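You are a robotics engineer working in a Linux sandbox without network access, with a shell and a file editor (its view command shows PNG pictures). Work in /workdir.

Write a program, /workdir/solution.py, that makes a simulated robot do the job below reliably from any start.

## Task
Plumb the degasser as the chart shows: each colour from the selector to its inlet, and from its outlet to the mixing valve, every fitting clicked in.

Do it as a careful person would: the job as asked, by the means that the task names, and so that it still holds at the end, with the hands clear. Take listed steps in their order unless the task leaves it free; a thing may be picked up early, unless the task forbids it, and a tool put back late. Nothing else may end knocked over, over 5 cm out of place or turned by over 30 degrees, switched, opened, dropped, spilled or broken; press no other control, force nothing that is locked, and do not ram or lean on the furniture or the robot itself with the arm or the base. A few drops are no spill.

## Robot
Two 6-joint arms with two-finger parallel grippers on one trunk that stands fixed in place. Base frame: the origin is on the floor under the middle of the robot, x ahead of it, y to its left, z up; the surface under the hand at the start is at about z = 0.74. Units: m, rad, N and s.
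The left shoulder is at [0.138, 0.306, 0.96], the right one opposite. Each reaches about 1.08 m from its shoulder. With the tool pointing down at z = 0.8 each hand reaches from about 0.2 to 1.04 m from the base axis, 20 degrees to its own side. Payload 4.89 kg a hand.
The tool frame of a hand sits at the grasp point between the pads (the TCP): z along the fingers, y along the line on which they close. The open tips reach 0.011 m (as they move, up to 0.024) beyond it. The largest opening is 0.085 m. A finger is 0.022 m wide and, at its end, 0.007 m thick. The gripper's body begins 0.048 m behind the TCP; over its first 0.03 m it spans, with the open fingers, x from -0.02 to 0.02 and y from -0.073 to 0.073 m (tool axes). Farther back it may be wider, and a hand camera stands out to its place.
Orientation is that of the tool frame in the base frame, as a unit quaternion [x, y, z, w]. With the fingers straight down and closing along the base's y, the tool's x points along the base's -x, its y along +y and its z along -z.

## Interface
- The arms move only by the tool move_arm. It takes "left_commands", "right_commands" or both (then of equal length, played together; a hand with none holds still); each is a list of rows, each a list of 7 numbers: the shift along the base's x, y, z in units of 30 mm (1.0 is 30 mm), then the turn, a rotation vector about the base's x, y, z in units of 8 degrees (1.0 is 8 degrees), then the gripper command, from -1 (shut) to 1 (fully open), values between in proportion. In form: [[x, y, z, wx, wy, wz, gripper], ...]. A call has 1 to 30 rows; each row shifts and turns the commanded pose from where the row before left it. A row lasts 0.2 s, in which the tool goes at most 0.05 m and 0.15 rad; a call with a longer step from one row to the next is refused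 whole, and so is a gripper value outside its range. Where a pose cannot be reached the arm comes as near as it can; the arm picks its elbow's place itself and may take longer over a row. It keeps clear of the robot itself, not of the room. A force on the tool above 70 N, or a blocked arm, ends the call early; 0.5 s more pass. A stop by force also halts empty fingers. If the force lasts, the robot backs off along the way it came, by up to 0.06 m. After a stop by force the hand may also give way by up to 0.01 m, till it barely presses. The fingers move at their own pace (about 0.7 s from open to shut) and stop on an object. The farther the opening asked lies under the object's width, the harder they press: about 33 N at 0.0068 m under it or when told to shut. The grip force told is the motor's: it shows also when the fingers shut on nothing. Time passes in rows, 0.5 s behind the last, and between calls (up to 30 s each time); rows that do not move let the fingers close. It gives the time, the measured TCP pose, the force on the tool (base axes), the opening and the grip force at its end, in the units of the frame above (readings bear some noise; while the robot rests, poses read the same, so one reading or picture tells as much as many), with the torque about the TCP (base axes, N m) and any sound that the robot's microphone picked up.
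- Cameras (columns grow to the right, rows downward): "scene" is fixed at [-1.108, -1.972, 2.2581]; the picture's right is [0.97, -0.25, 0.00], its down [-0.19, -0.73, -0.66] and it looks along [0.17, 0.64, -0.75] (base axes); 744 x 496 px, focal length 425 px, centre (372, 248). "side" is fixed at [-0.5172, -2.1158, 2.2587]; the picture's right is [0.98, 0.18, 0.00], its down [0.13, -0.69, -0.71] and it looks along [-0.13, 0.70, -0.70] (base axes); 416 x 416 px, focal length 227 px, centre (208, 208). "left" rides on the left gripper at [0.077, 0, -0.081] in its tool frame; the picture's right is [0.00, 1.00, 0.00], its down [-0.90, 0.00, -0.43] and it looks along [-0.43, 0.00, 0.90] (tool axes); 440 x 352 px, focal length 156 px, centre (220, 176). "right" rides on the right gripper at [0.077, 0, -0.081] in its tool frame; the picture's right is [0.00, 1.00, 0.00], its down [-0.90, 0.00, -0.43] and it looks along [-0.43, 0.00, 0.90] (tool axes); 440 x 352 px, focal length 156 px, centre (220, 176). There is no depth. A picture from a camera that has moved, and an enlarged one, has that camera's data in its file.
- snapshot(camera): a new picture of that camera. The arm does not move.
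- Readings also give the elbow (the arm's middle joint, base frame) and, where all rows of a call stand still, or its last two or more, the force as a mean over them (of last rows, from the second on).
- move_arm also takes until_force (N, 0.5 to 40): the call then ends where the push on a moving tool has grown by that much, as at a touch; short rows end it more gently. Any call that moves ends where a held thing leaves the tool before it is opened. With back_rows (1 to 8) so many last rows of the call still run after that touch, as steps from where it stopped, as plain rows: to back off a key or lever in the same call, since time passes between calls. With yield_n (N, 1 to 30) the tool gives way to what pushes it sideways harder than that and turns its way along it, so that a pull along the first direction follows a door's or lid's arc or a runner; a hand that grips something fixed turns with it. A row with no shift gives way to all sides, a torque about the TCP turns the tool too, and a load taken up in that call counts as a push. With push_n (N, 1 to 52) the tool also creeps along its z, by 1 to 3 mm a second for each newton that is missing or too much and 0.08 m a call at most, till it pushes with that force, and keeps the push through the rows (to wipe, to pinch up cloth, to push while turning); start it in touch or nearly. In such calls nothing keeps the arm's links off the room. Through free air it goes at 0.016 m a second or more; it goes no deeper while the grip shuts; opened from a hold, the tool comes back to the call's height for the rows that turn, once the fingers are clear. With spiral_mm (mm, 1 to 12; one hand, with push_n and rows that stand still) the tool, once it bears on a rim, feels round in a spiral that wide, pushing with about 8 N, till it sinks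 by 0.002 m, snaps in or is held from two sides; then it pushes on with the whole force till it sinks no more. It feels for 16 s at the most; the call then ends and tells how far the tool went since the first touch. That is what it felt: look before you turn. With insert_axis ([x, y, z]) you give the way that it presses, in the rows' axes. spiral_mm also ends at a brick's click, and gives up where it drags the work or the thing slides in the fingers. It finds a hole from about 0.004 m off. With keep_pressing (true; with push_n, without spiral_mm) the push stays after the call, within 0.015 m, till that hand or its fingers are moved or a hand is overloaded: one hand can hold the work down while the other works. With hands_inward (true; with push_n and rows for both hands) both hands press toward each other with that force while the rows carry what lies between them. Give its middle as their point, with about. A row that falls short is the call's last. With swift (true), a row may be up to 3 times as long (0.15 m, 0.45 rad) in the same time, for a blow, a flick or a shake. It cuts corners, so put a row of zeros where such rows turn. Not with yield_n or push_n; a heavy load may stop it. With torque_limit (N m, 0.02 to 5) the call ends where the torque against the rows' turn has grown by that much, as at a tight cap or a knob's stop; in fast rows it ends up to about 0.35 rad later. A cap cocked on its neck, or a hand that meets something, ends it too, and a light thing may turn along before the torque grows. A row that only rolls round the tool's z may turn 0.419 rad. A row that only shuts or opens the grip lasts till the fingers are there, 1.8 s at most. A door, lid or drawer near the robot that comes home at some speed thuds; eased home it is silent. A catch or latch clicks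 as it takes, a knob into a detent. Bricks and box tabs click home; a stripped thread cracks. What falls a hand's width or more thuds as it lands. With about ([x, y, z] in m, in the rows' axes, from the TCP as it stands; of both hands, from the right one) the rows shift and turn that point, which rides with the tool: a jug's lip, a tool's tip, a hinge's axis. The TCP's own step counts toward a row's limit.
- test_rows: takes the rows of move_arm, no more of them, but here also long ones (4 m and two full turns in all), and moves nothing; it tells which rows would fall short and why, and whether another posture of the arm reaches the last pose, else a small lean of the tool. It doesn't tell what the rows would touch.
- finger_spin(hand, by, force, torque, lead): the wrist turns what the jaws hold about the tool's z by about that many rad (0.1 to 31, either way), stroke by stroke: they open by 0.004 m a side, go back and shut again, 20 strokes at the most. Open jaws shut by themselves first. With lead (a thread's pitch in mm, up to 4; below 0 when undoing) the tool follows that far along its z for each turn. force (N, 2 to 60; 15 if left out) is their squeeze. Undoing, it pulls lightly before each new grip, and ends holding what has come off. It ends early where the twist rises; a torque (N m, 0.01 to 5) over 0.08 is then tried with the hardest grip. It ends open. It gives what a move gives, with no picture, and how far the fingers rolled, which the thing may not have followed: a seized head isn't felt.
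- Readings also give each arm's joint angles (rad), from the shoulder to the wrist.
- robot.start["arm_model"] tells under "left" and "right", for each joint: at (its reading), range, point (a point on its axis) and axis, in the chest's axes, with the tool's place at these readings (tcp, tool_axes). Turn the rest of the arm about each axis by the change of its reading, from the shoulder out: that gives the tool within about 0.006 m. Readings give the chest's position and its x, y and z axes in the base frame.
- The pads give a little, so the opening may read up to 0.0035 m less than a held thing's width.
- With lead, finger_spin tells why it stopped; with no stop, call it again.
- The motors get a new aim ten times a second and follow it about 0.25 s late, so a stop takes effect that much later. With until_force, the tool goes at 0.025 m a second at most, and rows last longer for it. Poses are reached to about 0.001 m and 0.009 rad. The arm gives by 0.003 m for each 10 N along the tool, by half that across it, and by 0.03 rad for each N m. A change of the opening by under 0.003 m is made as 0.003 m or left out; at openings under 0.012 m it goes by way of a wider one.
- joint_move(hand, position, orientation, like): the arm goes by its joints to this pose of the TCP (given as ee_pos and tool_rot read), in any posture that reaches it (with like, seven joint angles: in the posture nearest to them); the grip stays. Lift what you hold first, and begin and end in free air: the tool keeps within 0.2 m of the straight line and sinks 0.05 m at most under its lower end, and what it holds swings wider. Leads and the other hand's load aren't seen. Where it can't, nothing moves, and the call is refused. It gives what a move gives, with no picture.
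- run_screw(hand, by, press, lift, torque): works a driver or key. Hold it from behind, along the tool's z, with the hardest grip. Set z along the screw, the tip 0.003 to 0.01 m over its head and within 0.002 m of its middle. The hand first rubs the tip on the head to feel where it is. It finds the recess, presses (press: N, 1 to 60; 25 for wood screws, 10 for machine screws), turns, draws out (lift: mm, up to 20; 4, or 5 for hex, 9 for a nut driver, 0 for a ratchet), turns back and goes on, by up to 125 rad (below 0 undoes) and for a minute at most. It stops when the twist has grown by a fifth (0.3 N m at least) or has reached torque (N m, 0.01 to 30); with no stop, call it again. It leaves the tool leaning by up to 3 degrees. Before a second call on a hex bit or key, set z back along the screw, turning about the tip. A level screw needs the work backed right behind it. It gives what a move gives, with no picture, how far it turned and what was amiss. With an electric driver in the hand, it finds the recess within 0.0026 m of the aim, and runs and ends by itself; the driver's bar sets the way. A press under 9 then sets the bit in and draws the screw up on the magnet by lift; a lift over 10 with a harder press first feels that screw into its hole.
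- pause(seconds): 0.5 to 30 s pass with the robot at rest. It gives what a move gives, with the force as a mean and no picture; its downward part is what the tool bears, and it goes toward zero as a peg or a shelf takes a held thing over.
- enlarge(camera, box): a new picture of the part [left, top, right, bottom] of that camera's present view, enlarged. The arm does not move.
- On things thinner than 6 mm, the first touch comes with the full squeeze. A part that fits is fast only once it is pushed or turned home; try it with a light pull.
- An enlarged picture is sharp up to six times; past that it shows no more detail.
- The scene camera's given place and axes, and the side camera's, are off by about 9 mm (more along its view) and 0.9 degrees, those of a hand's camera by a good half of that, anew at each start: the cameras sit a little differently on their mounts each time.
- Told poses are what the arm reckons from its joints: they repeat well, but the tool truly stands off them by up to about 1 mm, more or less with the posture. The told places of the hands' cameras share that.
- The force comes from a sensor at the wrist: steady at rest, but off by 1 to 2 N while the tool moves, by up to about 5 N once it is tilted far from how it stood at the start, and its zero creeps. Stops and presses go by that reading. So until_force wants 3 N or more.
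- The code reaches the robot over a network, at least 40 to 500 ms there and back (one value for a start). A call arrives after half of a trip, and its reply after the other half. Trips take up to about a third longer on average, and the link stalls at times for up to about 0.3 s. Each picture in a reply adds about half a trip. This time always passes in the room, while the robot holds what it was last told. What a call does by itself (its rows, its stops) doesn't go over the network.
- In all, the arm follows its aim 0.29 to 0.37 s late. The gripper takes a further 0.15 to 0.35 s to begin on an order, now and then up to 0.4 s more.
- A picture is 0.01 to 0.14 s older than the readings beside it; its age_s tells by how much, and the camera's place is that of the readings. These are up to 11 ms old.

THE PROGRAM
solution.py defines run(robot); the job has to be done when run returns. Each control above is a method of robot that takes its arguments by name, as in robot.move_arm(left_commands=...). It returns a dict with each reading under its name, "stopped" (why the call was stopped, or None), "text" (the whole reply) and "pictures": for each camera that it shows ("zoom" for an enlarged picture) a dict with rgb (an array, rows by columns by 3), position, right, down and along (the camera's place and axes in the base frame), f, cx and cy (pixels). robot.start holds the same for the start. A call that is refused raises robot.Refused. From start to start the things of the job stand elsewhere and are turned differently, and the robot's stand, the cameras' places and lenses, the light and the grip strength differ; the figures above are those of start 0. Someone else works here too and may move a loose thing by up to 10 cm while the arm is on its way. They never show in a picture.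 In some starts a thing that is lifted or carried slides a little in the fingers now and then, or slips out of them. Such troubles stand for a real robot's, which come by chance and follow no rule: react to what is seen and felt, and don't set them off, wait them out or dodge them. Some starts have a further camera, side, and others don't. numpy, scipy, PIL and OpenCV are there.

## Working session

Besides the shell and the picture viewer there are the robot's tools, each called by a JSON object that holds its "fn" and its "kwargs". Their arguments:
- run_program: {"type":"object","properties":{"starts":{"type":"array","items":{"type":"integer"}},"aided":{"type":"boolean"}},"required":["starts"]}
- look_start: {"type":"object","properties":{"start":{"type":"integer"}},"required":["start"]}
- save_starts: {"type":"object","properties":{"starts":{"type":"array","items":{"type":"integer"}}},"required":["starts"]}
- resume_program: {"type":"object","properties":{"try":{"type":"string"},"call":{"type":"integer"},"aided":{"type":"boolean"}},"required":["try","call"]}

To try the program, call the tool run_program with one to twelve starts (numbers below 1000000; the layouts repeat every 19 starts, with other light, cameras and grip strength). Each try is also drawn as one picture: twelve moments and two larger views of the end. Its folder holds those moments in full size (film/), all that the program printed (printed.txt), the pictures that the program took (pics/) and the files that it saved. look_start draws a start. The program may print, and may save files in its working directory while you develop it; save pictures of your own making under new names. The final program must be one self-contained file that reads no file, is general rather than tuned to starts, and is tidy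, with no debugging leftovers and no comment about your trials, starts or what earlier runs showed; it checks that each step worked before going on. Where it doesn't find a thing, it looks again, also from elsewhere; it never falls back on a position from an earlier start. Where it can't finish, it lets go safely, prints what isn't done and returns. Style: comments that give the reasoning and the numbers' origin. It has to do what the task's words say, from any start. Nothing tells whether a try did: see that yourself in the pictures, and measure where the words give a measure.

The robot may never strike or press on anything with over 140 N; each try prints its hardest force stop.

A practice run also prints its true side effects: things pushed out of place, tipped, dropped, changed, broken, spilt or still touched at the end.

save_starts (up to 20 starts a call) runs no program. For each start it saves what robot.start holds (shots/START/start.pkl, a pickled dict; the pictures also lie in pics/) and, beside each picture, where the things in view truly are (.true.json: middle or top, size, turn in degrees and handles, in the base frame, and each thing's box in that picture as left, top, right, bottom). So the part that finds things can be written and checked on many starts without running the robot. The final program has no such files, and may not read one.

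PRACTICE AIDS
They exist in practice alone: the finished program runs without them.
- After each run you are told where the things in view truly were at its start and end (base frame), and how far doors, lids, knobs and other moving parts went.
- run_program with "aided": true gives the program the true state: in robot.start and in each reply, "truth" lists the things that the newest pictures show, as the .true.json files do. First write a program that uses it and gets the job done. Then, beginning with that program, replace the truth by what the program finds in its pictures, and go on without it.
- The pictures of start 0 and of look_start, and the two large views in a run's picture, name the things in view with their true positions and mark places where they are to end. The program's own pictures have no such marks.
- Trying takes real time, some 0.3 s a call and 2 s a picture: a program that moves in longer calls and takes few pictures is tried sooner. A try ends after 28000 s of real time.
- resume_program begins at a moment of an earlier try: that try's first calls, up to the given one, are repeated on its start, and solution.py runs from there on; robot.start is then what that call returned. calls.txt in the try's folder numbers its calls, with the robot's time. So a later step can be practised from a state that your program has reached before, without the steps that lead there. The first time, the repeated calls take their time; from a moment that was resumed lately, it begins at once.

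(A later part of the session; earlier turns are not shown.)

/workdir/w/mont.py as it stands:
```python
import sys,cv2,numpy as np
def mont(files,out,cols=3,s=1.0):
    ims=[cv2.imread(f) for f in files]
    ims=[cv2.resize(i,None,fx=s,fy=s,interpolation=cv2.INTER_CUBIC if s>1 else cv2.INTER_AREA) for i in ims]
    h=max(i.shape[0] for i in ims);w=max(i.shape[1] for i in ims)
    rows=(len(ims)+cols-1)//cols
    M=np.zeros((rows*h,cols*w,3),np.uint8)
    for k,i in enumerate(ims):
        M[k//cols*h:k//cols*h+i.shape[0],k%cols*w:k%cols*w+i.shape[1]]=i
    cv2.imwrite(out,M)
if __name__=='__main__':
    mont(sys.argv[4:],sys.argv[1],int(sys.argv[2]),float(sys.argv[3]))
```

View /workdir/w/m1.png

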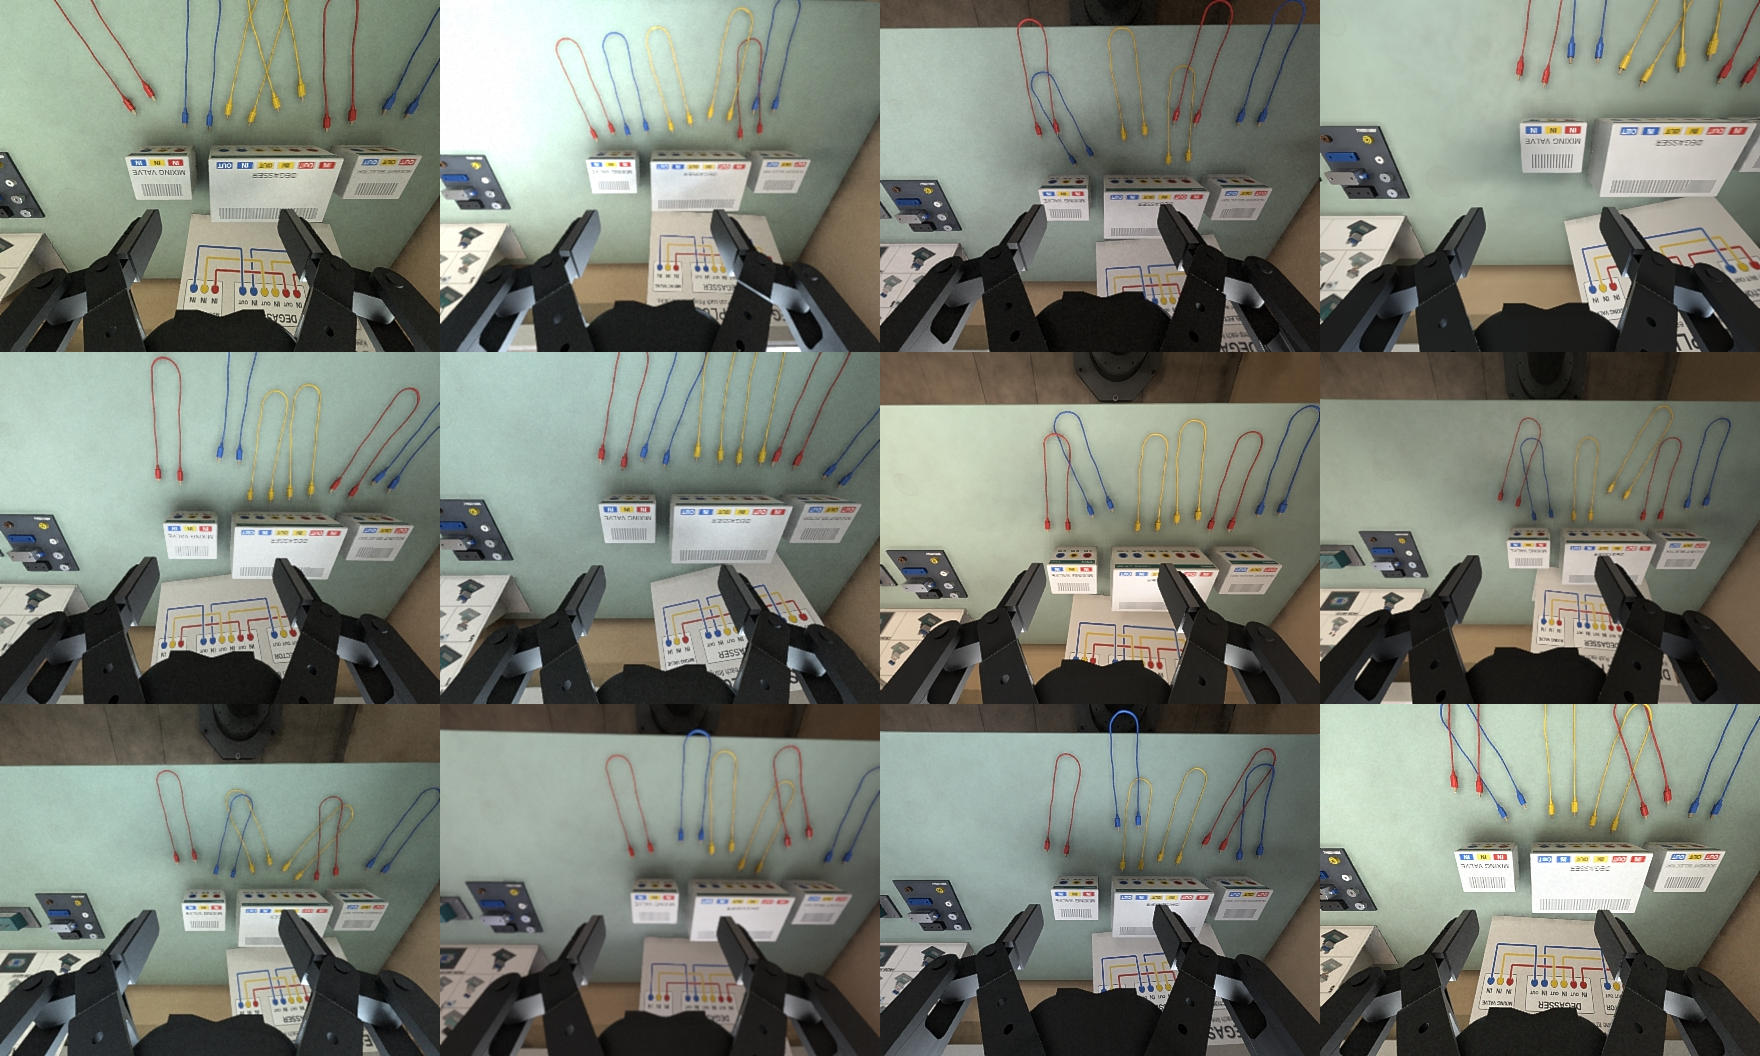

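View /workdir/w/m2.png

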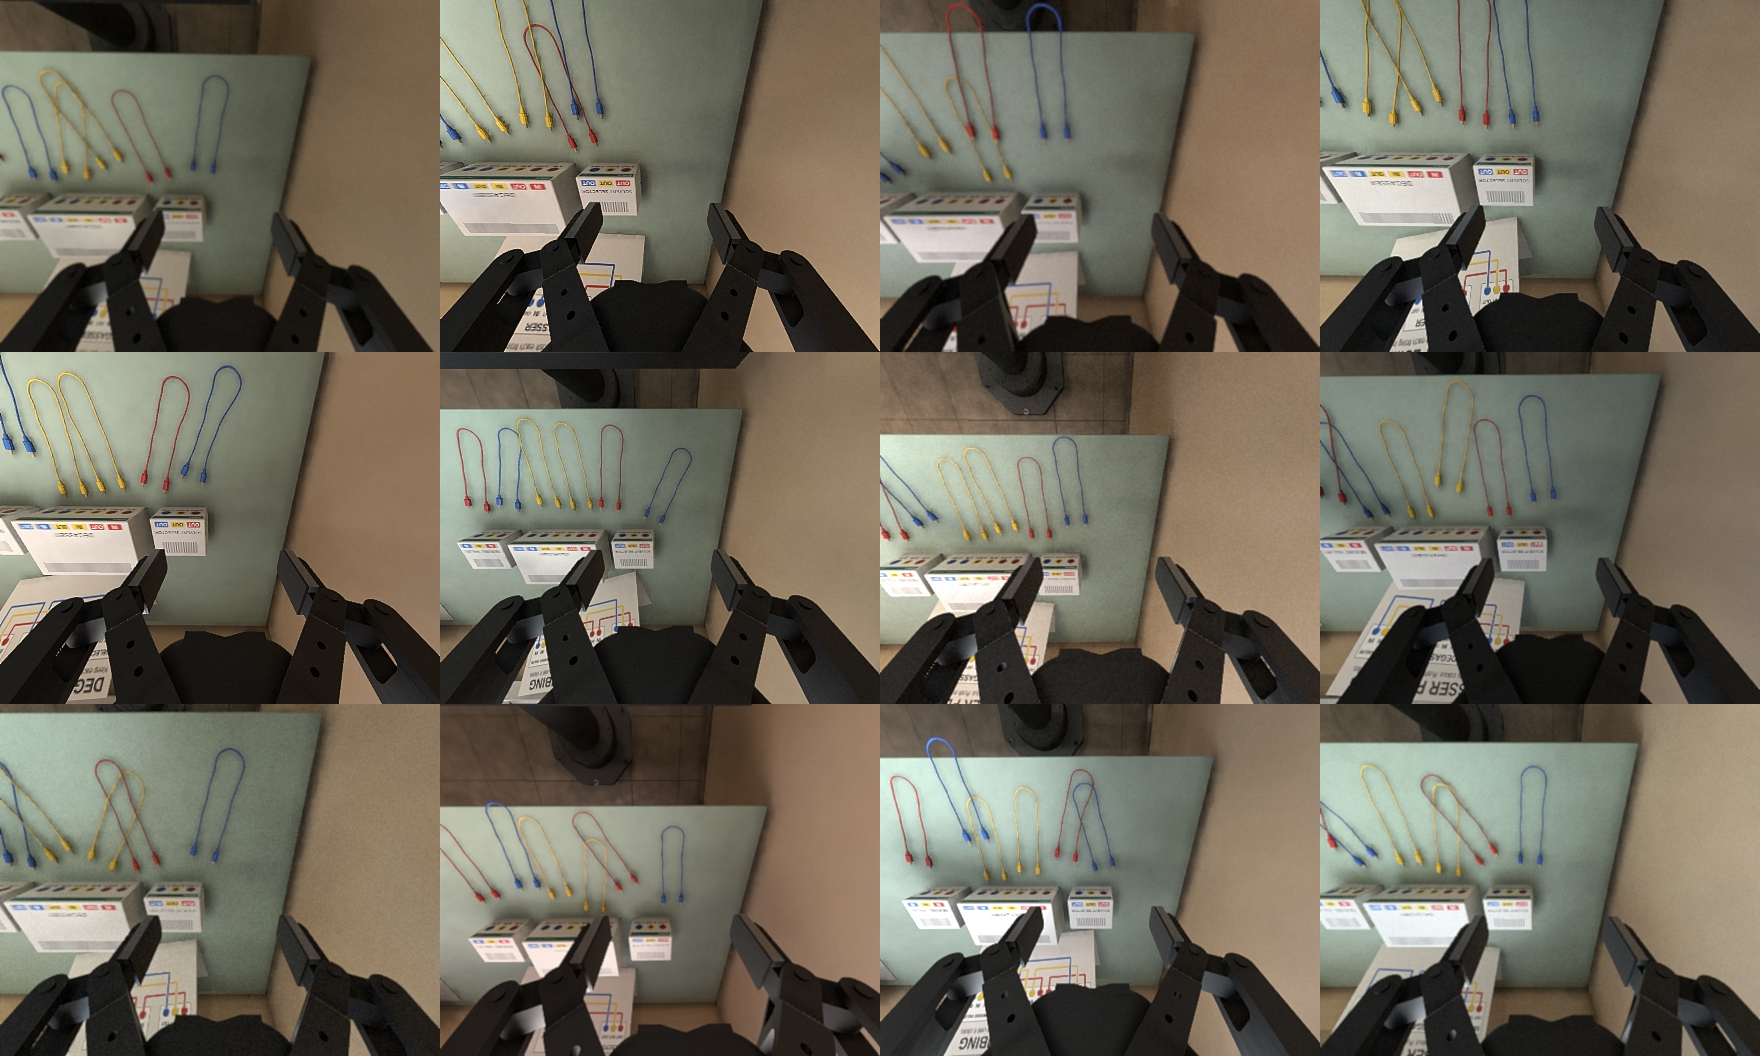

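```bash
cd /workdir; python3 w/mont.py w/m1.png 4 1 shots/{12,13,14,15,16,17,18}/pics/000_right.png shots/0/pics/000_right.png shots/{12,13,14,15,16,17,18}/pics/000_left.png; python3 -c "
import cv2
a=cv2.imread('shots/11/pics/000_right.png')[::-1,::-1]
cv2.imwrite('w/a.png',cv2.resize(a,None,fx=4,fy=4,interpolation=cv2.INTER_CUBIC))
a=cv2.imread('shots/0/pics/000_scene.png')[0:260,400:744]
cv2.imwrite('w/b.png',cv2.resize(a,None,fx=4,fy=4,interpolation=cv2.INTER_CUBIC))
"
python3 - <<'E'
import json,pickle,numpy as np
for s in range(19):
    seen={}
    for c in ['right','left','scene']:
        d=json.load(open(f'/workdir/shots/{s}/pics/000_{c}.true.json'))
        for t in d['things']:
            seen[(t['name'],tuple(t['centre']))]=t
    st=pickle.load(open(f'/workdir/shots/{s}/start.pkl','rb'))
    print(s,st['left_ee_pos'],st['right_ee_pos'],{k:(round(v['f']),v['rgb'].shape) for k,v in st['pictures'].items()})
    print('   ',sorted([(k[1][1],k[1][0],k[1][2],k[0][0],t['yaw']) for k,t in seen.items() if 'fitting' in k[0]]))
    print('   ',set(k[0] for k in seen))
E
```

```text
0 [0.4121, 0.4982, 1.0502] [0.5564, 0.0659, 1.0368] {'scene': (425, (496, 744, 3)), 'right': (156, (352, 440, 3)), 'left': (156, (352, 440, 3)), 'side': (227, (416, 416, 3))}
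    [(-0.128, 0.484, 0.747, 'r', 119.0), (-0.08, 0.458, 0.747, 'r', 119.0), (0.086, 0.493, 0.747, 'y', 79.0), (0.137, 0.508, 0.747, 'y', 74.0), (0.187, 0.48, 0.747, 'y', 115.0), (0.236, 0.457, 0.747, 'y', 109.0), (0.307, 0.521, 0.747, 'r', 106.0), (0.358, 0.506, 0.747, 'r', 106.0), (0.429, 0.483, 0.747, 'b', 80.0), (0.482, 0.492, 0.747, 'b', 80.0)]
    {'red fitting', 'yellow fitting', 'red tube', 'yellow tube', 'blue fitting', 'blue tube'}
1 [0.4604, 0.4049, 1.0267] [0.4727, -0.0392, 1.1189] {'scene': (392, (496, 744, 3)), 'right': (156, (352, 440, 3)), 'left': (156, (352, 440, 3)), 'side': (340, (416, 416, 3))}
    [(-0.217, 0.476, 0.747, 'r', 107.0), (-0.166, 0.46, 0.747, 'r', 107.0), (0.0, 0.452, 0.747, 'y', 109.0), (0.051, 0.434, 0.747, 'y', 109.0), (0.106, 0.417, 0.747, 'y', 83.0), (0.16, 0.424, 0.747, 'y', 84.0), (0.2, 0.472, 0.747, 'r', 104.0), (0.224, 0.398, 0.747, 'b', 89.0), (0.253, 0.459, 0.747, 'r', 104.0), (0.278, 0.396, 0.747, 'b', 92.0)]
    {'red fitting', 'yellow fitting', 'red tube', 'yellow tube', 'blue fitting', 'blue tube'}
2 [0.5297, 0.4064, 1.0304] [0.5574, -0.0613, 1.077] {'scene': (409, (496, 744, 3)), 'right': (156, (352, 440, 3)), 'left': (156, (352, 440, 3)), 'side': (320, (416, 416, 3))}
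    [(-0.223, 0.545, 0.747, 'r', 99.0), (-0.176, 0.538, 0.747, 'r', 96.0), (-0.002, 0.557, 0.747, 'y', 103.0), (0.051, 0.545, 0.747, 'y', 103.0), (0.124, 0.512, 0.747, 'r', 84.0), (0.125, 0.625, 0.747, 'y', 98.0), (0.177, 0.518, 0.747, 'r', 84.0), (0.179, 0.617, 0.747, 'y', 98.0), (0.284, 0.517, 0.747, 'b', 90.0), (0.338, 0.517, 0.747, 'b', 90.0)]
    {'red fitting', 'yellow fitting', 'red tube', 'yellow tube', 'blue fitting', 'blue tube'}
3 [0.5822, 0.3727, 1.0369] [0.6652, -0.1793, 1.0438] {'scene': (507, (496, 744, 3)), 'right': (156, (352, 440, 3)), 'left': (156, (352, 440, 3)), 'side': (278, (416, 416, 3))}
    [(-0.22, 0.528, 0.747, 'r', 75.0), (-0.168, 0.543, 0.747, 'r', 75.0), (-0.011, 0.519, 0.747, 'y', 68.0), (0.038, 0.542, 0.747, 'y', 65.0), (0.099, 0.516, 0.747, 'y', 105.0), (0.152, 0.495, 0.747, 'y', 99.0), (0.196, 0.535, 0.747, 'r', 81.0), (0.249, 0.543, 0.747, 'r', 81.0), (0.308, 0.541, 0.747, 'b', 96.0), (0.362, 0.535, 0.747, 'b', 96.0)]
    {'red fitting', 'yellow fitting', 'red tube', 'yellow tube', 'blue fitting', 'blue tube'}
4 [0.562, 0.3929, 1.0622] [0.5534, -0.0897, 1.0717] {'scene': (503, (496, 744, 3)), 'right': (156, (352, 440, 3)), 'left': (156, (352, 440, 3)), 'side': (224, (416, 416, 3))}
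    [(-0.241, 0.526, 0.747, 'r', 85.0), (-0.187, 0.53, 0.747, 'r', 85.0), (-0.009, 0.576, 0.747, 'y', 88.0), (0.045, 0.576, 0.747, 'y', 92.0), (0.092, 0.568, 0.747, 'y', 98.0), (0.145, 0.56, 0.747, 'y', 98.0), (0.203, 0.549, 0.747, 'r', 68.0), (0.255, 0.566, 0.747, 'r', 73.0), (0.305, 0.529, 0.747, 'b', 61.0), (0.35, 0.545, 0.747, 'b', 78.0)]
    {'red fitting', 'yellow fitting', 'red tube', 'yellow tube', 'blue fitting', 'blue tube'}
5 [0.4161, 0.3753, 1.1318] [0.5544, -0.0834, 1.0757] {'scene': (429, (496, 744, 3)), 'right': (156, (352, 440, 3)), 'left': (156, (352, 440, 3)), 'side': (218, (416, 416, 3))}
    [(-0.221, 0.478, 0.747, 'r', 71.0), (-0.169, 0.495, 0.747, 'r', 71.0), (0.004, 0.471, 0.747, 'y', 90.0), (0.059, 0.479, 0.747, 'y', 96.0), (0.105, 0.484, 0.747, 'y', 92.0), (0.159, 0.482, 0.747, 'y', 92.0), (0.194, 0.482, 0.747, 'r', 81.0), (0.247, 0.49, 0.747, 'r', 81.0), (0.335, 0.515, 0.747, 'b', 66.0), (0.385, 0.537, 0.747, 'b', 66.0)]
    {'red fitting', 'yellow fitting', 'red tube', 'yellow tube', 'blue fitting', 'blue tube'}
6 [0.5029, 0.4164, 1.0891] [0.5544, -0.0831, 1.0498] {'scene': (572, (496, 744, 3)), 'right': (156, (352, 440, 3)), 'left': (156, (352, 440, 3)), 'side': (404, (416, 416, 3))}
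    [(-0.228, 0.653, 0.747, 'r', 83.0), (-0.173, 0.655, 0.747, 'r', 88.0), (0.015, 0.656, 0.747, 'y', 92.0), (0.069, 0.654, 0.747, 'y', 92.0), (0.115, 0.633, 0.747, 'y', 100.0), (0.169, 0.623, 0.747, 'y', 100.0), (0.212, 0.652, 0.747, 'r', 91.0), (0.266, 0.652, 0.747, 'r', 91.0), (0.323, 0.61, 0.747, 'b', 95.0), (0.377, 0.605, 0.747, 'b', 95.0)]
    {'red fitting', 'yellow fitting', 'red tube', 'yellow tube', 'blue fitting', 'blue tube'}
7 [0.5141, 0.4455, 1.067] [0.4739, -0.0252, 1.1245] {'scene': (295, (496, 744, 3)), 'right': (156, (352, 440, 3)), 'left': (156, (352, 440, 3)), 'side': (280, (416, 416, 3))}
    [(-0.141, 0.518, 0.747, 'r', 71.0), (-0.089, 0.537, 0.747, 'r', 73.0), (0.082, 0.58, 0.747, 'y', 92.0), (0.136, 0.578, 0.747, 'y', 92.0), (0.181, 0.492, 0.747, 'y', 69.0), (0.232, 0.512, 0.747, 'y', 69.0), (0.301, 0.579, 0.747, 'r', 93.0), (0.355, 0.577, 0.747, 'r', 93.0), (0.423, 0.539, 0.747, 'b', 98.0), (0.476, 0.531, 0.747, 'b', 98.0)]
    {'red fitting', 'yellow fitting', 'red tube', 'yellow tube', 'blue fitting', 'blue tube'}
8 [0.6192, 0.4021, 1.0411] [0.5492, -0.1081, 1.1152] {'scene': (495, (496, 744, 3)), 'right': (156, (352, 440, 3)), 'left': (156, (352, 440, 3)), 'side': (233, (416, 416, 3))}
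    [(-0.238, 0.617, 0.747, 'r', 98.0), (-0.185, 0.61, 0.747, 'r', 98.0), (-0.012, 0.65, 0.747, 'y', 111.0), (0.037, 0.626, 0.747, 'y', 109.0), (0.089, 0.647, 0.747, 'y', 60.0), (0.133, 0.675, 0.747, 'y', 57.0), (0.19, 0.677, 0.747, 'r', 99.0), (0.244, 0.661, 0.747, 'r', 105.0), (0.339, 0.638, 0.747, 'b', 73.0), (0.391, 0.655, 0.747, 'b', 73.0)]
    {'red fitting', 'yellow fitting', 'red tube', 'yellow tube', 'blue fitting', 'blue tube'}
9 [0.4122, 0.3805, 1.0823] [0.5518, -0.0957, 1.0897] {'scene': (438, (496, 744, 3)), 'right': (156, (352, 440, 3)), 'left': (156, (352, 440, 3)), 'side': (224, (416, 416, 3))}
    [(-0.172, 0.591, 0.747, 'r', 104.0), (-0.119, 0.578, 0.747, 'r', 104.0), (0.049, 0.579, 0.747, 'y', 98.0), (0.102, 0.571, 0.747, 'y', 98.0), (0.142, 0.624, 0.747, 'y', 80.0), (0.196, 0.633, 0.747, 'y', 80.0), (0.252, 0.556, 0.747, 'r', 118.0), (0.301, 0.531, 0.747, 'r', 118.0), (0.386, 0.6, 0.747, 'b', 92.0), (0.44, 0.598, 0.747, 'b', 92.0)]
    {'red fitting', 'yellow fitting', 'red tube', 'yellow tube', 'blue fitting', 'blue tube'}
10 [0.5237, 0.3205, 1.0978] [0.5525, -0.093, 1.0913] {'scene': (477, (496, 744, 3)), 'right': (156, (352, 440, 3)), 'left': (156, (352, 440, 3)), 'side': (239, (416, 416, 3))}
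    [(-0.236, 0.579, 0.747, 'r', 76.0), (-0.184, 0.592, 0.747, 'r', 76.0), (-0.024, 0.635, 0.747, 'y', 89.0), (0.03, 0.636, 0.747, 'y', 89.0), (0.082, 0.61, 0.747, 'y', 82.0), (0.135, 0.617, 0.747, 'y', 82.0), (0.199, 0.564, 0.747, 'r', 75.0), (0.25, 0.579, 0.747, 'r', 81.0), (0.307, 0.607, 0.747, 'b', 104.0), (0.358, 0.593, 0.747, 'b', 106.0)]
    {'red fitting', 'yellow fitting', 'red tube', 'yellow tube', 'blue fitting', 'blue tube'}
11 [0.4387, 0.4336, 1.0825] [0.56, 0.0132, 1.0729] {'scene': (317, (496, 744, 3)), 'right': (156, (352, 440, 3)), 'left': (156, (352, 440, 3)), 'side': (234, (416, 416, 3))}
    [(-0.174, 0.439, 0.747, 'r', 83.0), (-0.12, 0.449, 0.747, 'r', 83.0), (0.042, 0.495, 0.747, 'y', 96.0), (0.096, 0.49, 0.747, 'y', 96.0), (0.143, 0.52, 0.747, 'y', 83.0), (0.197, 0.531, 0.747, 'y', 80.0), (0.261, 0.498, 0.747, 'r', 120.0), (0.305, 0.467, 0.747, 'r', 115.0), (0.375, 0.493, 0.747, 'b', 87.0), (0.429, 0.496, 0.747, 'b', 87.0)]
    {'red fitting', 'yellow fitting', 'red tube', 'yellow tube', 'blue fitting', 'blue tube'}
12 [0.4347, 0.3535, 1.1159] [0.5498, -0.1112, 1.118] {'scene': (445, (496, 744, 3)), 'right': (156, (352, 440, 3)), 'left': (156, (352, 440, 3)), 'side': (223, (416, 416, 3))}
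    [(-0.214, 0.585, 0.747, 'r', 84.0), (-0.161, 0.59, 0.747, 'r', 84.0), (0.058, 0.679, 0.747, 'y', 102.0), (0.109, 0.595, 0.747, 'y', 68.0), (0.11, 0.668, 0.747, 'y', 102.0), (0.159, 0.615, 0.747, 'y', 71.0), (0.211, 0.631, 0.747, 'r', 86.0), (0.266, 0.632, 0.747, 'r', 91.0), (0.325, 0.611, 0.747, 'b', 66.0), (0.374, 0.633, 0.747, 'b', 66.0)]
    {'red fitting', 'yellow fitting', 'red tube', 'yellow tube', 'blue fitting', 'blue tube'}
13 [0.6045, 0.3879, 1.0478] [0.543, -0.1352, 1.1065] {'scene': (298, (496, 744, 3)), 'right': (156, (352, 440, 3)), 'left': (156, (352, 440, 3)), 'side': (232, (416, 416, 3))}
    [(-0.234, 0.584, 0.747, 'r', 102.0), (-0.181, 0.574, 0.747, 'r', 102.0), (-0.018, 0.569, 0.747, 'y', 101.0), (0.035, 0.558, 0.747, 'y', 101.0), (0.093, 0.57, 0.747, 'y', 111.0), (0.143, 0.552, 0.747, 'y', 111.0), (0.188, 0.521, 0.747, 'r', 102.0), (0.241, 0.509, 0.747, 'r', 102.0), (0.319, 0.529, 0.747, 'b', 65.0), (0.369, 0.552, 0.747, 'b', 65.0)]
    {'red fitting', 'yellow fitting', 'red tube', 'yellow tube', 'blue fitting', 'blue tube'}
14 [0.3865, 0.406, 1.1194] [0.5541, -0.0836, 1.1074] {'scene': (284, (496, 744, 3)), 'right': (156, (352, 440, 3)), 'left': (156, (352, 440, 3)), 'side': (233, (416, 416, 3))}
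    [(-0.163, 0.47, 0.747, 'r', 121.0), (-0.116, 0.443, 0.747, 'r', 121.0), (0.063, 0.489, 0.747, 'y', 121.0), (0.111, 0.47, 0.747, 'y', 120.0), (0.193, 0.535, 0.747, 'y', 93.0), (0.227, 0.434, 0.747, 'r', 96.0), (0.247, 0.532, 0.747, 'y', 93.0), (0.28, 0.428, 0.747, 'r', 96.0), (0.352, 0.494, 0.747, 'b', 89.0), (0.406, 0.495, 0.747, 'b', 89.0)]
    {'red fitting', 'yellow fitting', 'red tube', 'yellow tube', 'blue fitting', 'blue tube'}
15 [0.6523, 0.4136, 1.1044] [0.5848, -0.1577, 1.0841] {'scene': (411, (496, 744, 3)), 'right': (156, (352, 440, 3)), 'left': (156, (352, 440, 3)), 'side': (354, (416, 416, 3))}
    [(-0.216, 0.556, 0.747, 'r', 66.0), (-0.167, 0.58, 0.747, 'r', 70.0), (-0.018, 0.591, 0.747, 'y', 117.0), (0.03, 0.565, 0.747, 'y', 118.0), (0.099, 0.596, 0.747, 'y', 84.0), (0.152, 0.602, 0.747, 'y', 87.0), (0.198, 0.583, 0.747, 'r', 90.0), (0.251, 0.58, 0.747, 'r', 98.0), (0.343, 0.576, 0.747, 'b', 53.0), (0.386, 0.608, 0.747, 'b', 53.0)]
    {'red fitting', 'yellow fitting', 'red tube', 'yellow tube', 'blue fitting', 'blue tube'}
16 [0.4728, 0.4343, 1.0719] [0.4738, -0.0275, 1.1194] {'scene': (398, (496, 744, 3)), 'right': (156, (352, 440, 3)), 'left': (156, (352, 440, 3)), 'side': (225, (416, 416, 3))}
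    [(-0.143, 0.511, 0.747, 'r', 90.0), (-0.089, 0.511, 0.747, 'r', 90.0), (0.093, 0.533, 0.747, 'y', 56.0), (0.136, 0.565, 0.747, 'y', 62.0), (0.209, 0.533, 0.747, 'y', 83.0), (0.259, 0.542, 0.747, 'y', 86.0), (0.302, 0.548, 0.747, 'r', 106.0), (0.343, 0.501, 0.747, 'r', 106.0), (0.41, 0.505, 0.747, 'b', 58.0), (0.456, 0.533, 0.747, 'b', 58.0)]
    {'red fitting', 'yellow fitting', 'red tube', 'yellow tube', 'blue fitting', 'blue tube'}
17 [0.609, 0.3695, 1.0508] [0.5417, -0.1419, 1.1318] {'scene': (507, (496, 744, 3)), 'right': (156, (352, 440, 3)), 'left': (156, (352, 440, 3)), 'side': (222, (416, 416, 3))}
    [(-0.212, 0.56, 0.747, 'r', 72.0), (-0.162, 0.576, 0.747, 'r', 75.0), (-0.007, 0.527, 0.747, 'y', 96.0), (0.046, 0.522, 0.747, 'y', 96.0), (0.089, 0.523, 0.747, 'y', 81.0), (0.138, 0.533, 0.747, 'y', 87.0), (0.189, 0.558, 0.747, 'r', 123.0), (0.235, 0.528, 0.747, 'r', 120.0), (0.343, 0.578, 0.747, 'b', 107.0), (0.394, 0.563, 0.747, 'b', 107.0)]
    {'red fitting', 'yellow fitting', 'red tube', 'yellow tube', 'blue fitting', 'blue tube'}
18 [0.5385, 0.3572, 1.0445] [0.5574, -0.0593, 1.0615] {'scene': (406, (496, 744, 3)), 'right': (156, (352, 440, 3)), 'left': (156, (352, 440, 3)), 'side': (316, (416, 416, 3))}
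    [(-0.191, 0.602, 0.747, 'r', 83.0), (-0.137, 0.609, 0.747, 'r', 83.0), (0.038, 0.602, 0.747, 'y', 97.0), (0.092, 0.596, 0.747, 'y', 97.0), (0.159, 0.583, 0.747, 'y', 111.0), (0.21, 0.564, 0.747, 'y', 111.0), (0.261, 0.617, 0.747, 'r', 108.0), (0.312, 0.6, 0.747, 'r', 108.0), (0.348, 0.532, 0.747, 'b', 91.0), (0.401, 0.531, 0.747, 'b', 91.0)]
    {'red fitting', 'yellow fitting', 'red tube', 'yellow tube', 'blue fitting', 'blue tube'}
```

View /workdir/w/m1.png

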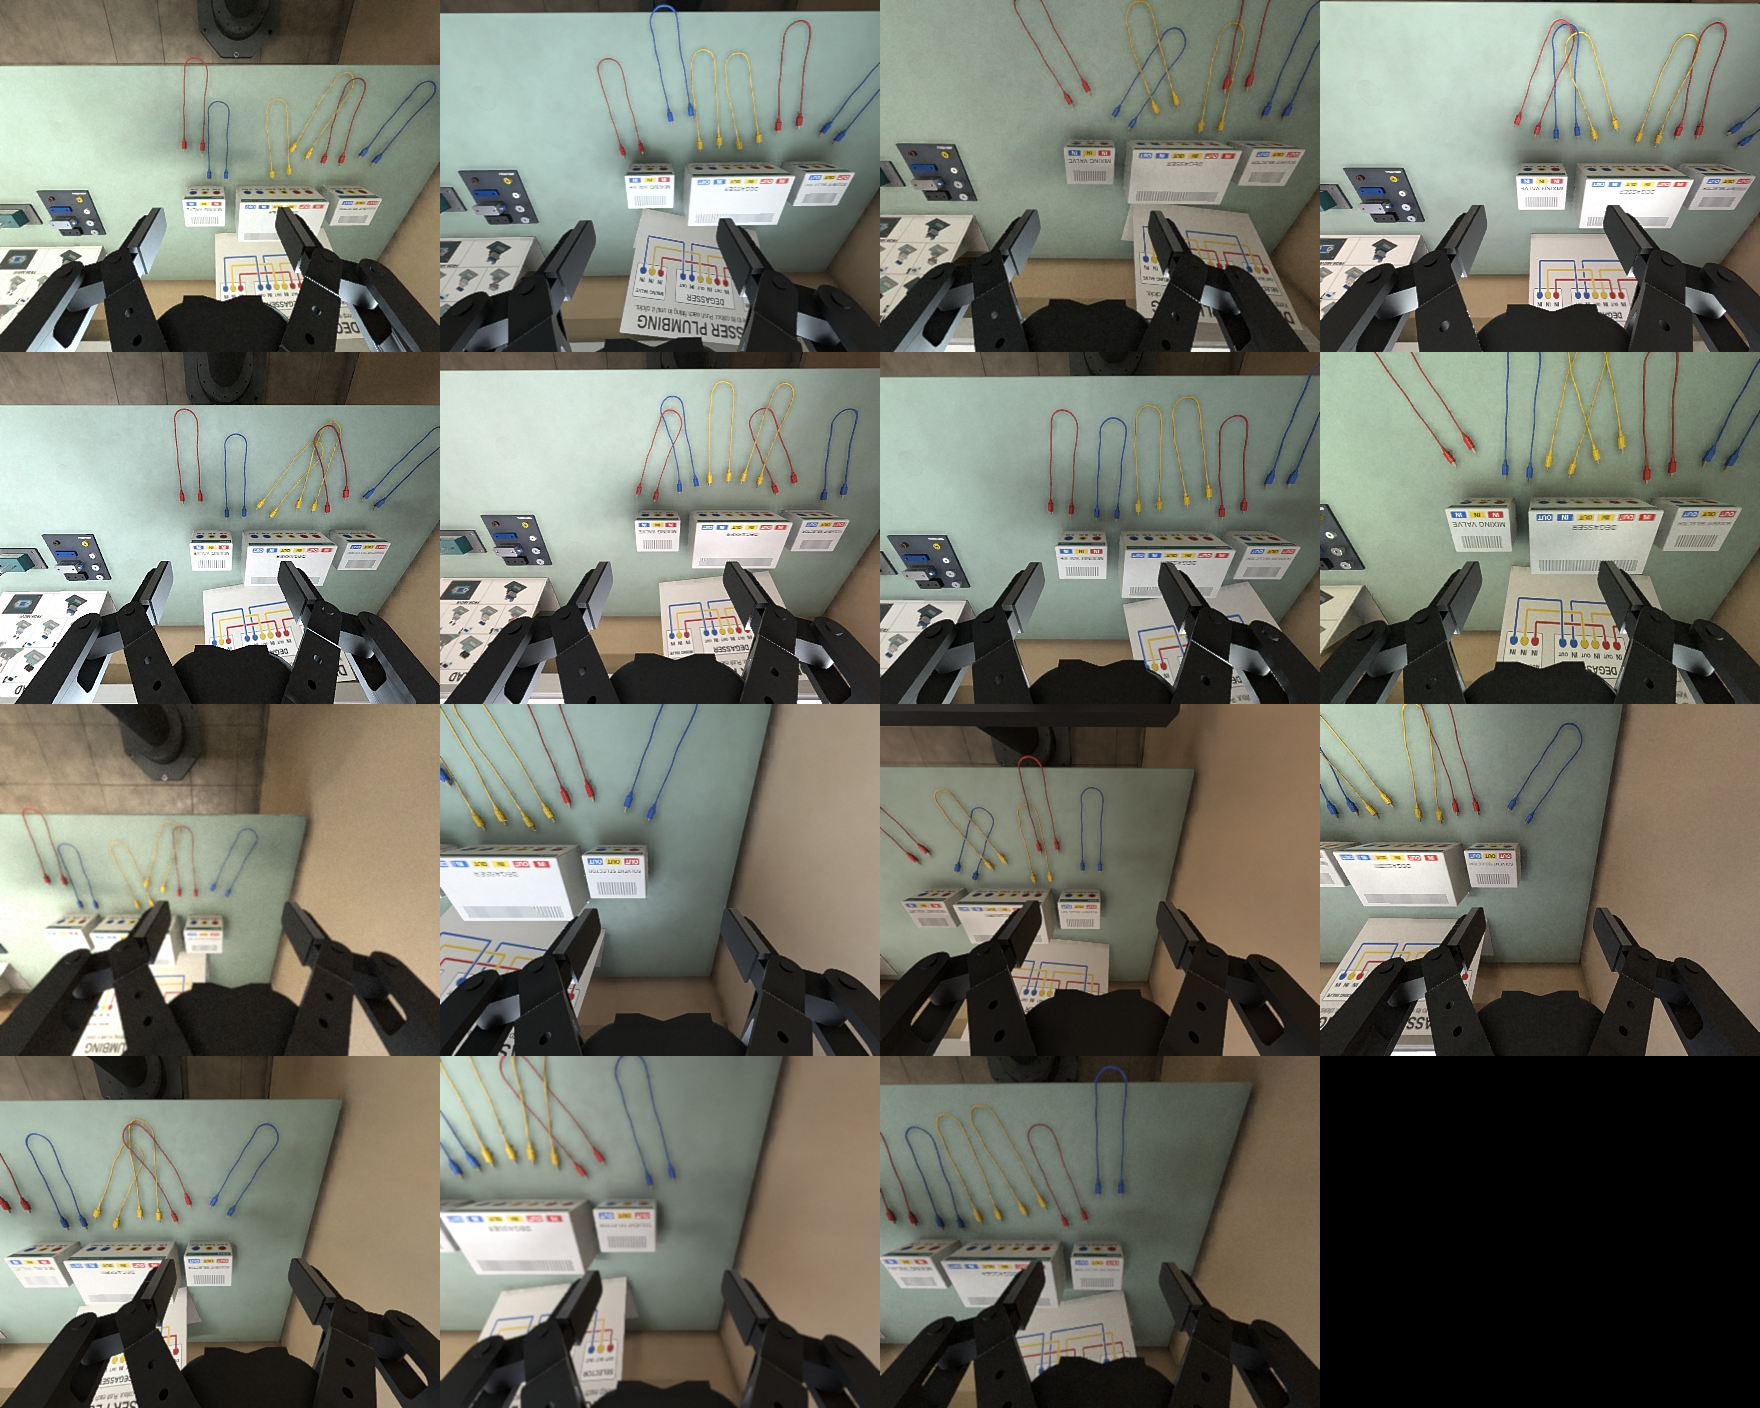

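View /workdir/w/a.png

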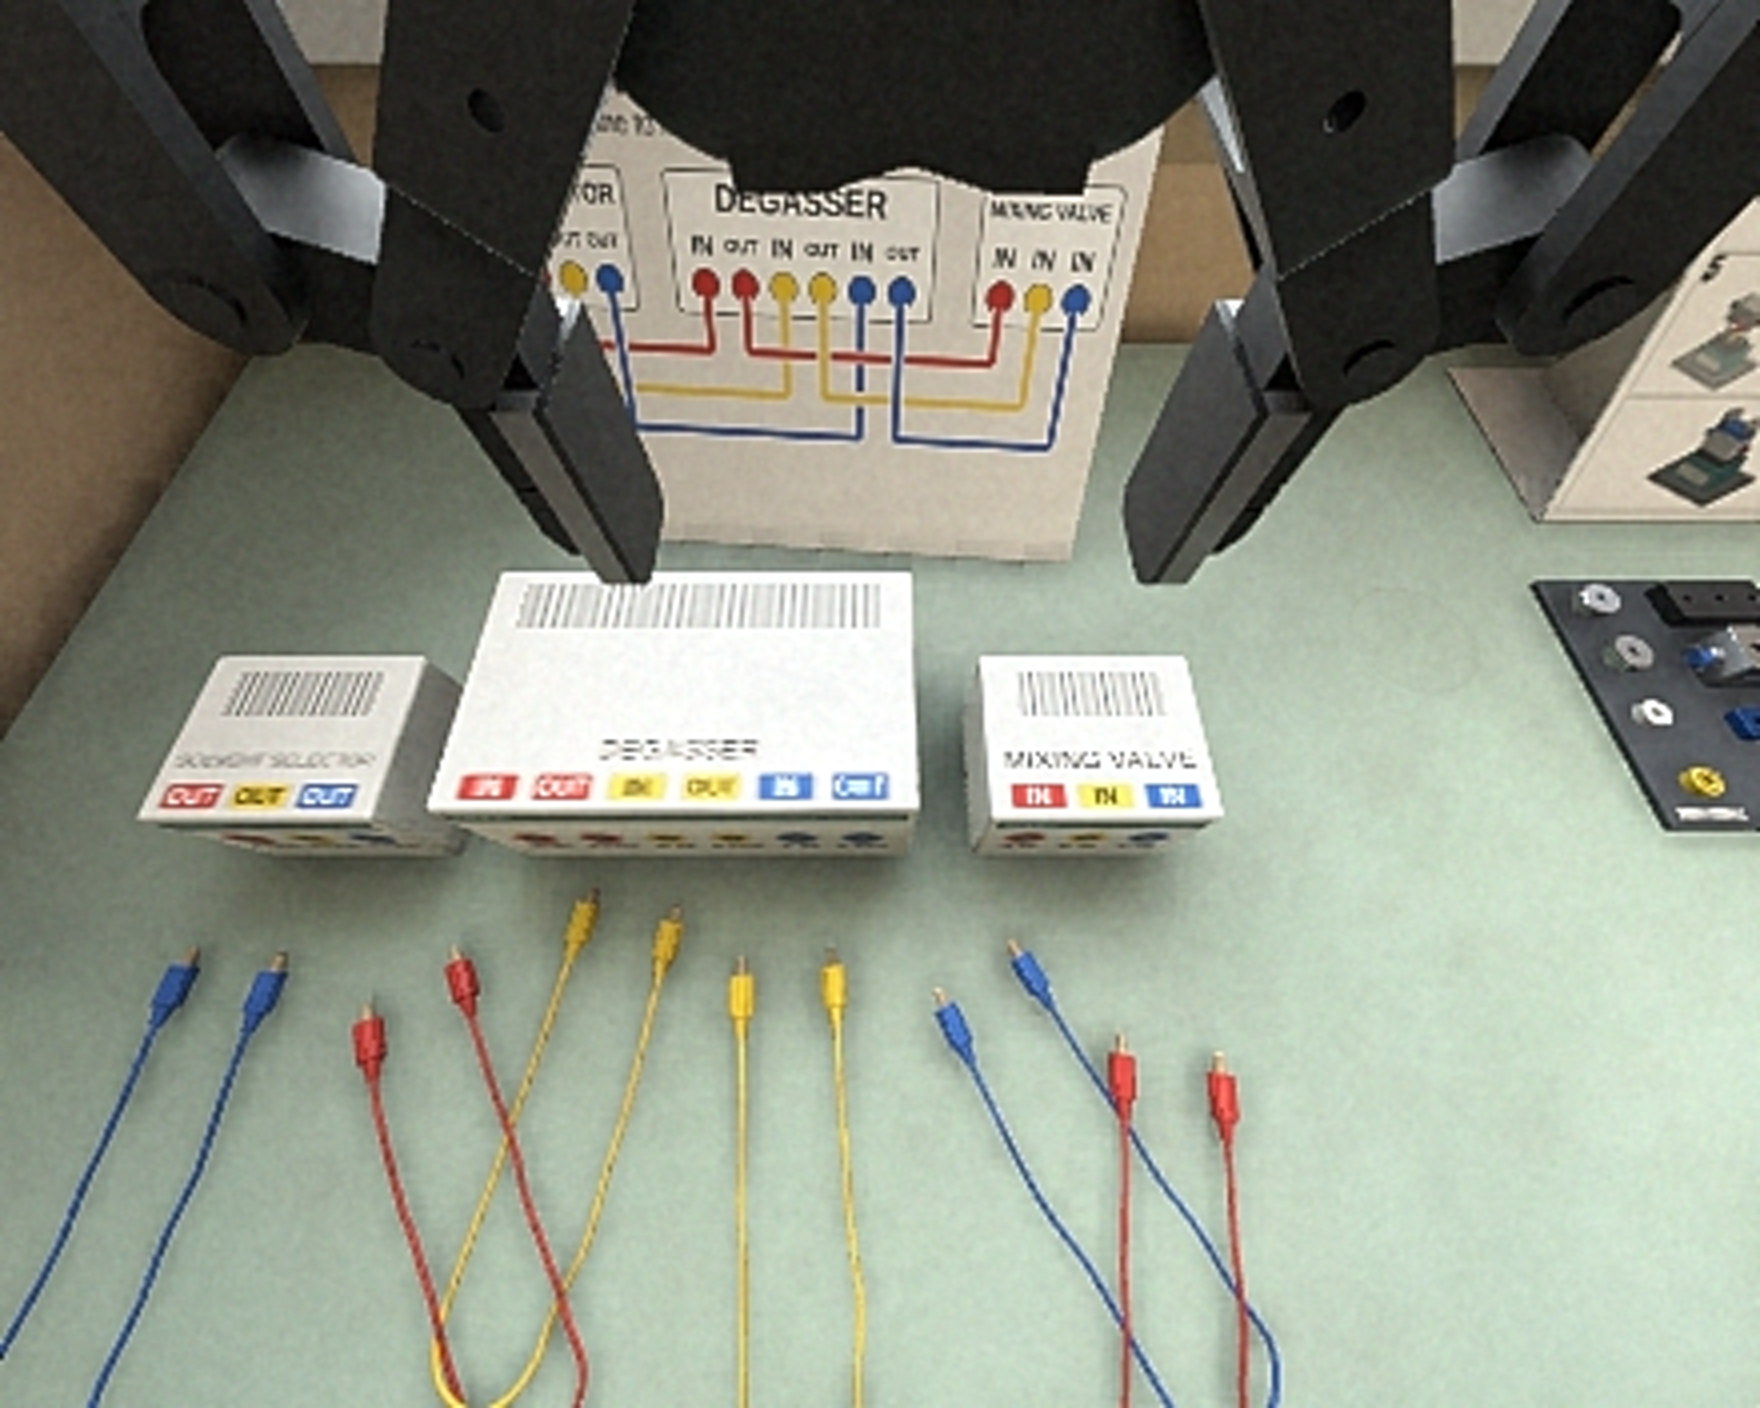

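View /workdir/w/b.png

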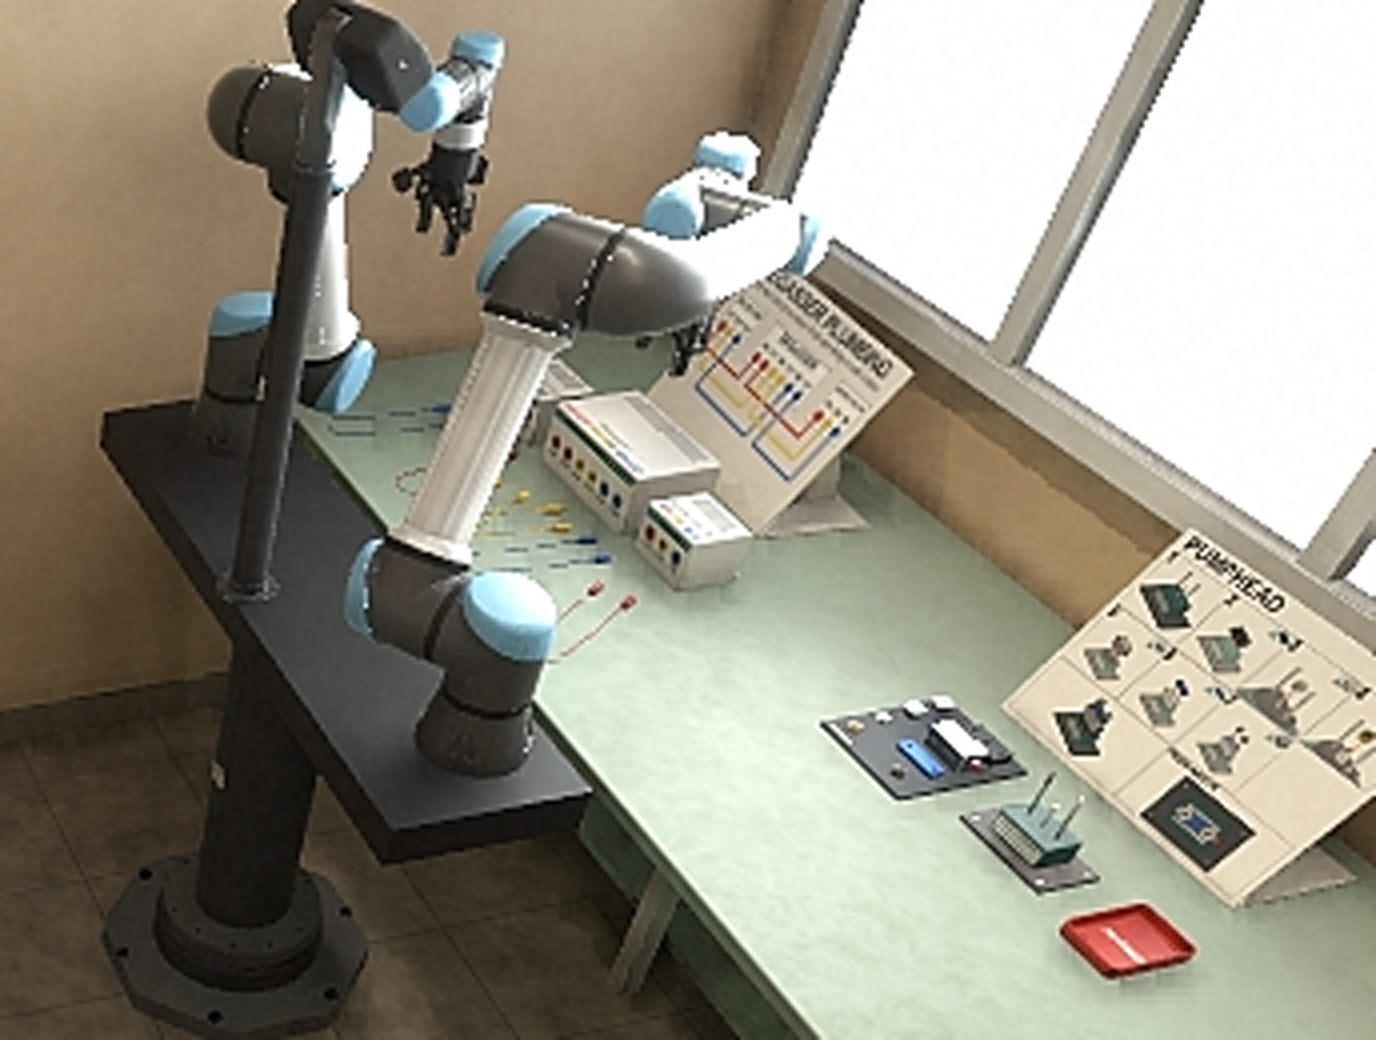

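```bash
cd /workdir; cat > w/base.py <<'E'
import numpy as np, cv2, pickle, time
from scipy.spatial.transform import Rotation as Rot
DOWN = Rot.from_quat([0, 1, 0, 0])
def rz(d): return Rot.from_euler('z', d, degrees=True)
def ry(d): return Rot.from_euler('y', d, degrees=True)
def rx(d): return Rot.from_euler('x', d, degrees=True)
class B:
    def __init__(s, robot):
        s.r = robot; s.last = robot.start; s.g = {'left': 1.0, 'right': 1.0}; s.n = 0; s.log=[]
    def pose(s, h):
        return np.array(s.last[h + '_ee_pos']), Rot.from_quat(s.last[h + '_tool_rot'])
    def keep(s, r, tag=''):
        s.last = r
        s.log.append((tag, r)); pickle.dump(s.log, open('log.pkl', 'wb'))
        return r
    def go(s, h, p=None, R=None, g=None, step=0.04, hold=0, tag='', **kw):
        p0, R0 = s.pose(h)
        p = p0 if p is None else np.array(p); R = R0 if R is None else R
        if g is not None: s.g[h] = g
        d = p - p0; w = (R * R0.inv()).as_rotvec()
        n = int(max(1, np.ceil(np.linalg.norm(d) / step), np.ceil(np.linalg.norm(w) / 0.13)))
        row = list(d / n / 0.03) + list(np.degrees(w) / n / 8) + [s.g[h]]
        rows = [row] * n + [[0] * 6 + [s.g[h]]] * hold
        while rows:
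            r = s.r.move_arm(**{h + '_commands': rows[:30]}, **kw); rows = rows[30:]
            if r['stopped']: break
        s.keep(r, tag)
        print(tag, 't', r['clock'], h, r[h + '_ee_pos'], 'want', np.round(p, 4), 'F', r[h + '_ft_force'], 'w', r[h + '_grip_width'], r['stopped'], list(r['pictures']), [k for k in r if 'sound' in k])
        return r
    def zoom(s, h, box, tag=''):
        r = s.r.enlarge(camera=h, box=box); s.log.append((tag, r)); pickle.dump(s.log, open('log.pkl', 'wb')); return r
    def snap(s, h, tag=''):
        r = s.r.snapshot(camera=h); s.log.append((tag, r)); pickle.dump(s.log, open('log.pkl', 'wb')); return r
E
cat w/base.py > solution.py; cat >> solution.py <<'E'
def run(robot):
    b = B(robot)
    r = b.go('right', [0.55, 0.17, 0.86], DOWN, tag='a')
    print(r['text']); print({k: v for k, v in r.items() if k not in ('pictures', 'text')})
    r = b.snap('right'); print(r['text']); print(r.keys())
    r = b.zoom('right', [110, 60, 330, 236]); print(r['text']); print({k: (v if k != 'rgb' else v.shape) for k, v in r['pictures']['zoom'].items()})
    r = b.go('right', [0.54, 0.17, 0.81], ry(-35) * DOWN, tag='b')
    r = b.zoom('right', [110, 60, 330, 236])
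    r = b.zoom('right', [180, 100, 260, 164]); print({k: (v if k != 'rgb' else v.shape) for k, v in r['pictures']['zoom'].items()})
    r = b.go('right', [0.56, 0.17, 1.0], ry(-50) * DOWN, tag='c')
    r = b.zoom('right', [110, 60, 330, 236])
    r = b.go('right', [0.51, 0.137, 0.80], DOWN, tag='d')
    r = b.zoom('right', [170, 120, 270, 200])
E
```

```text
(no output)
```

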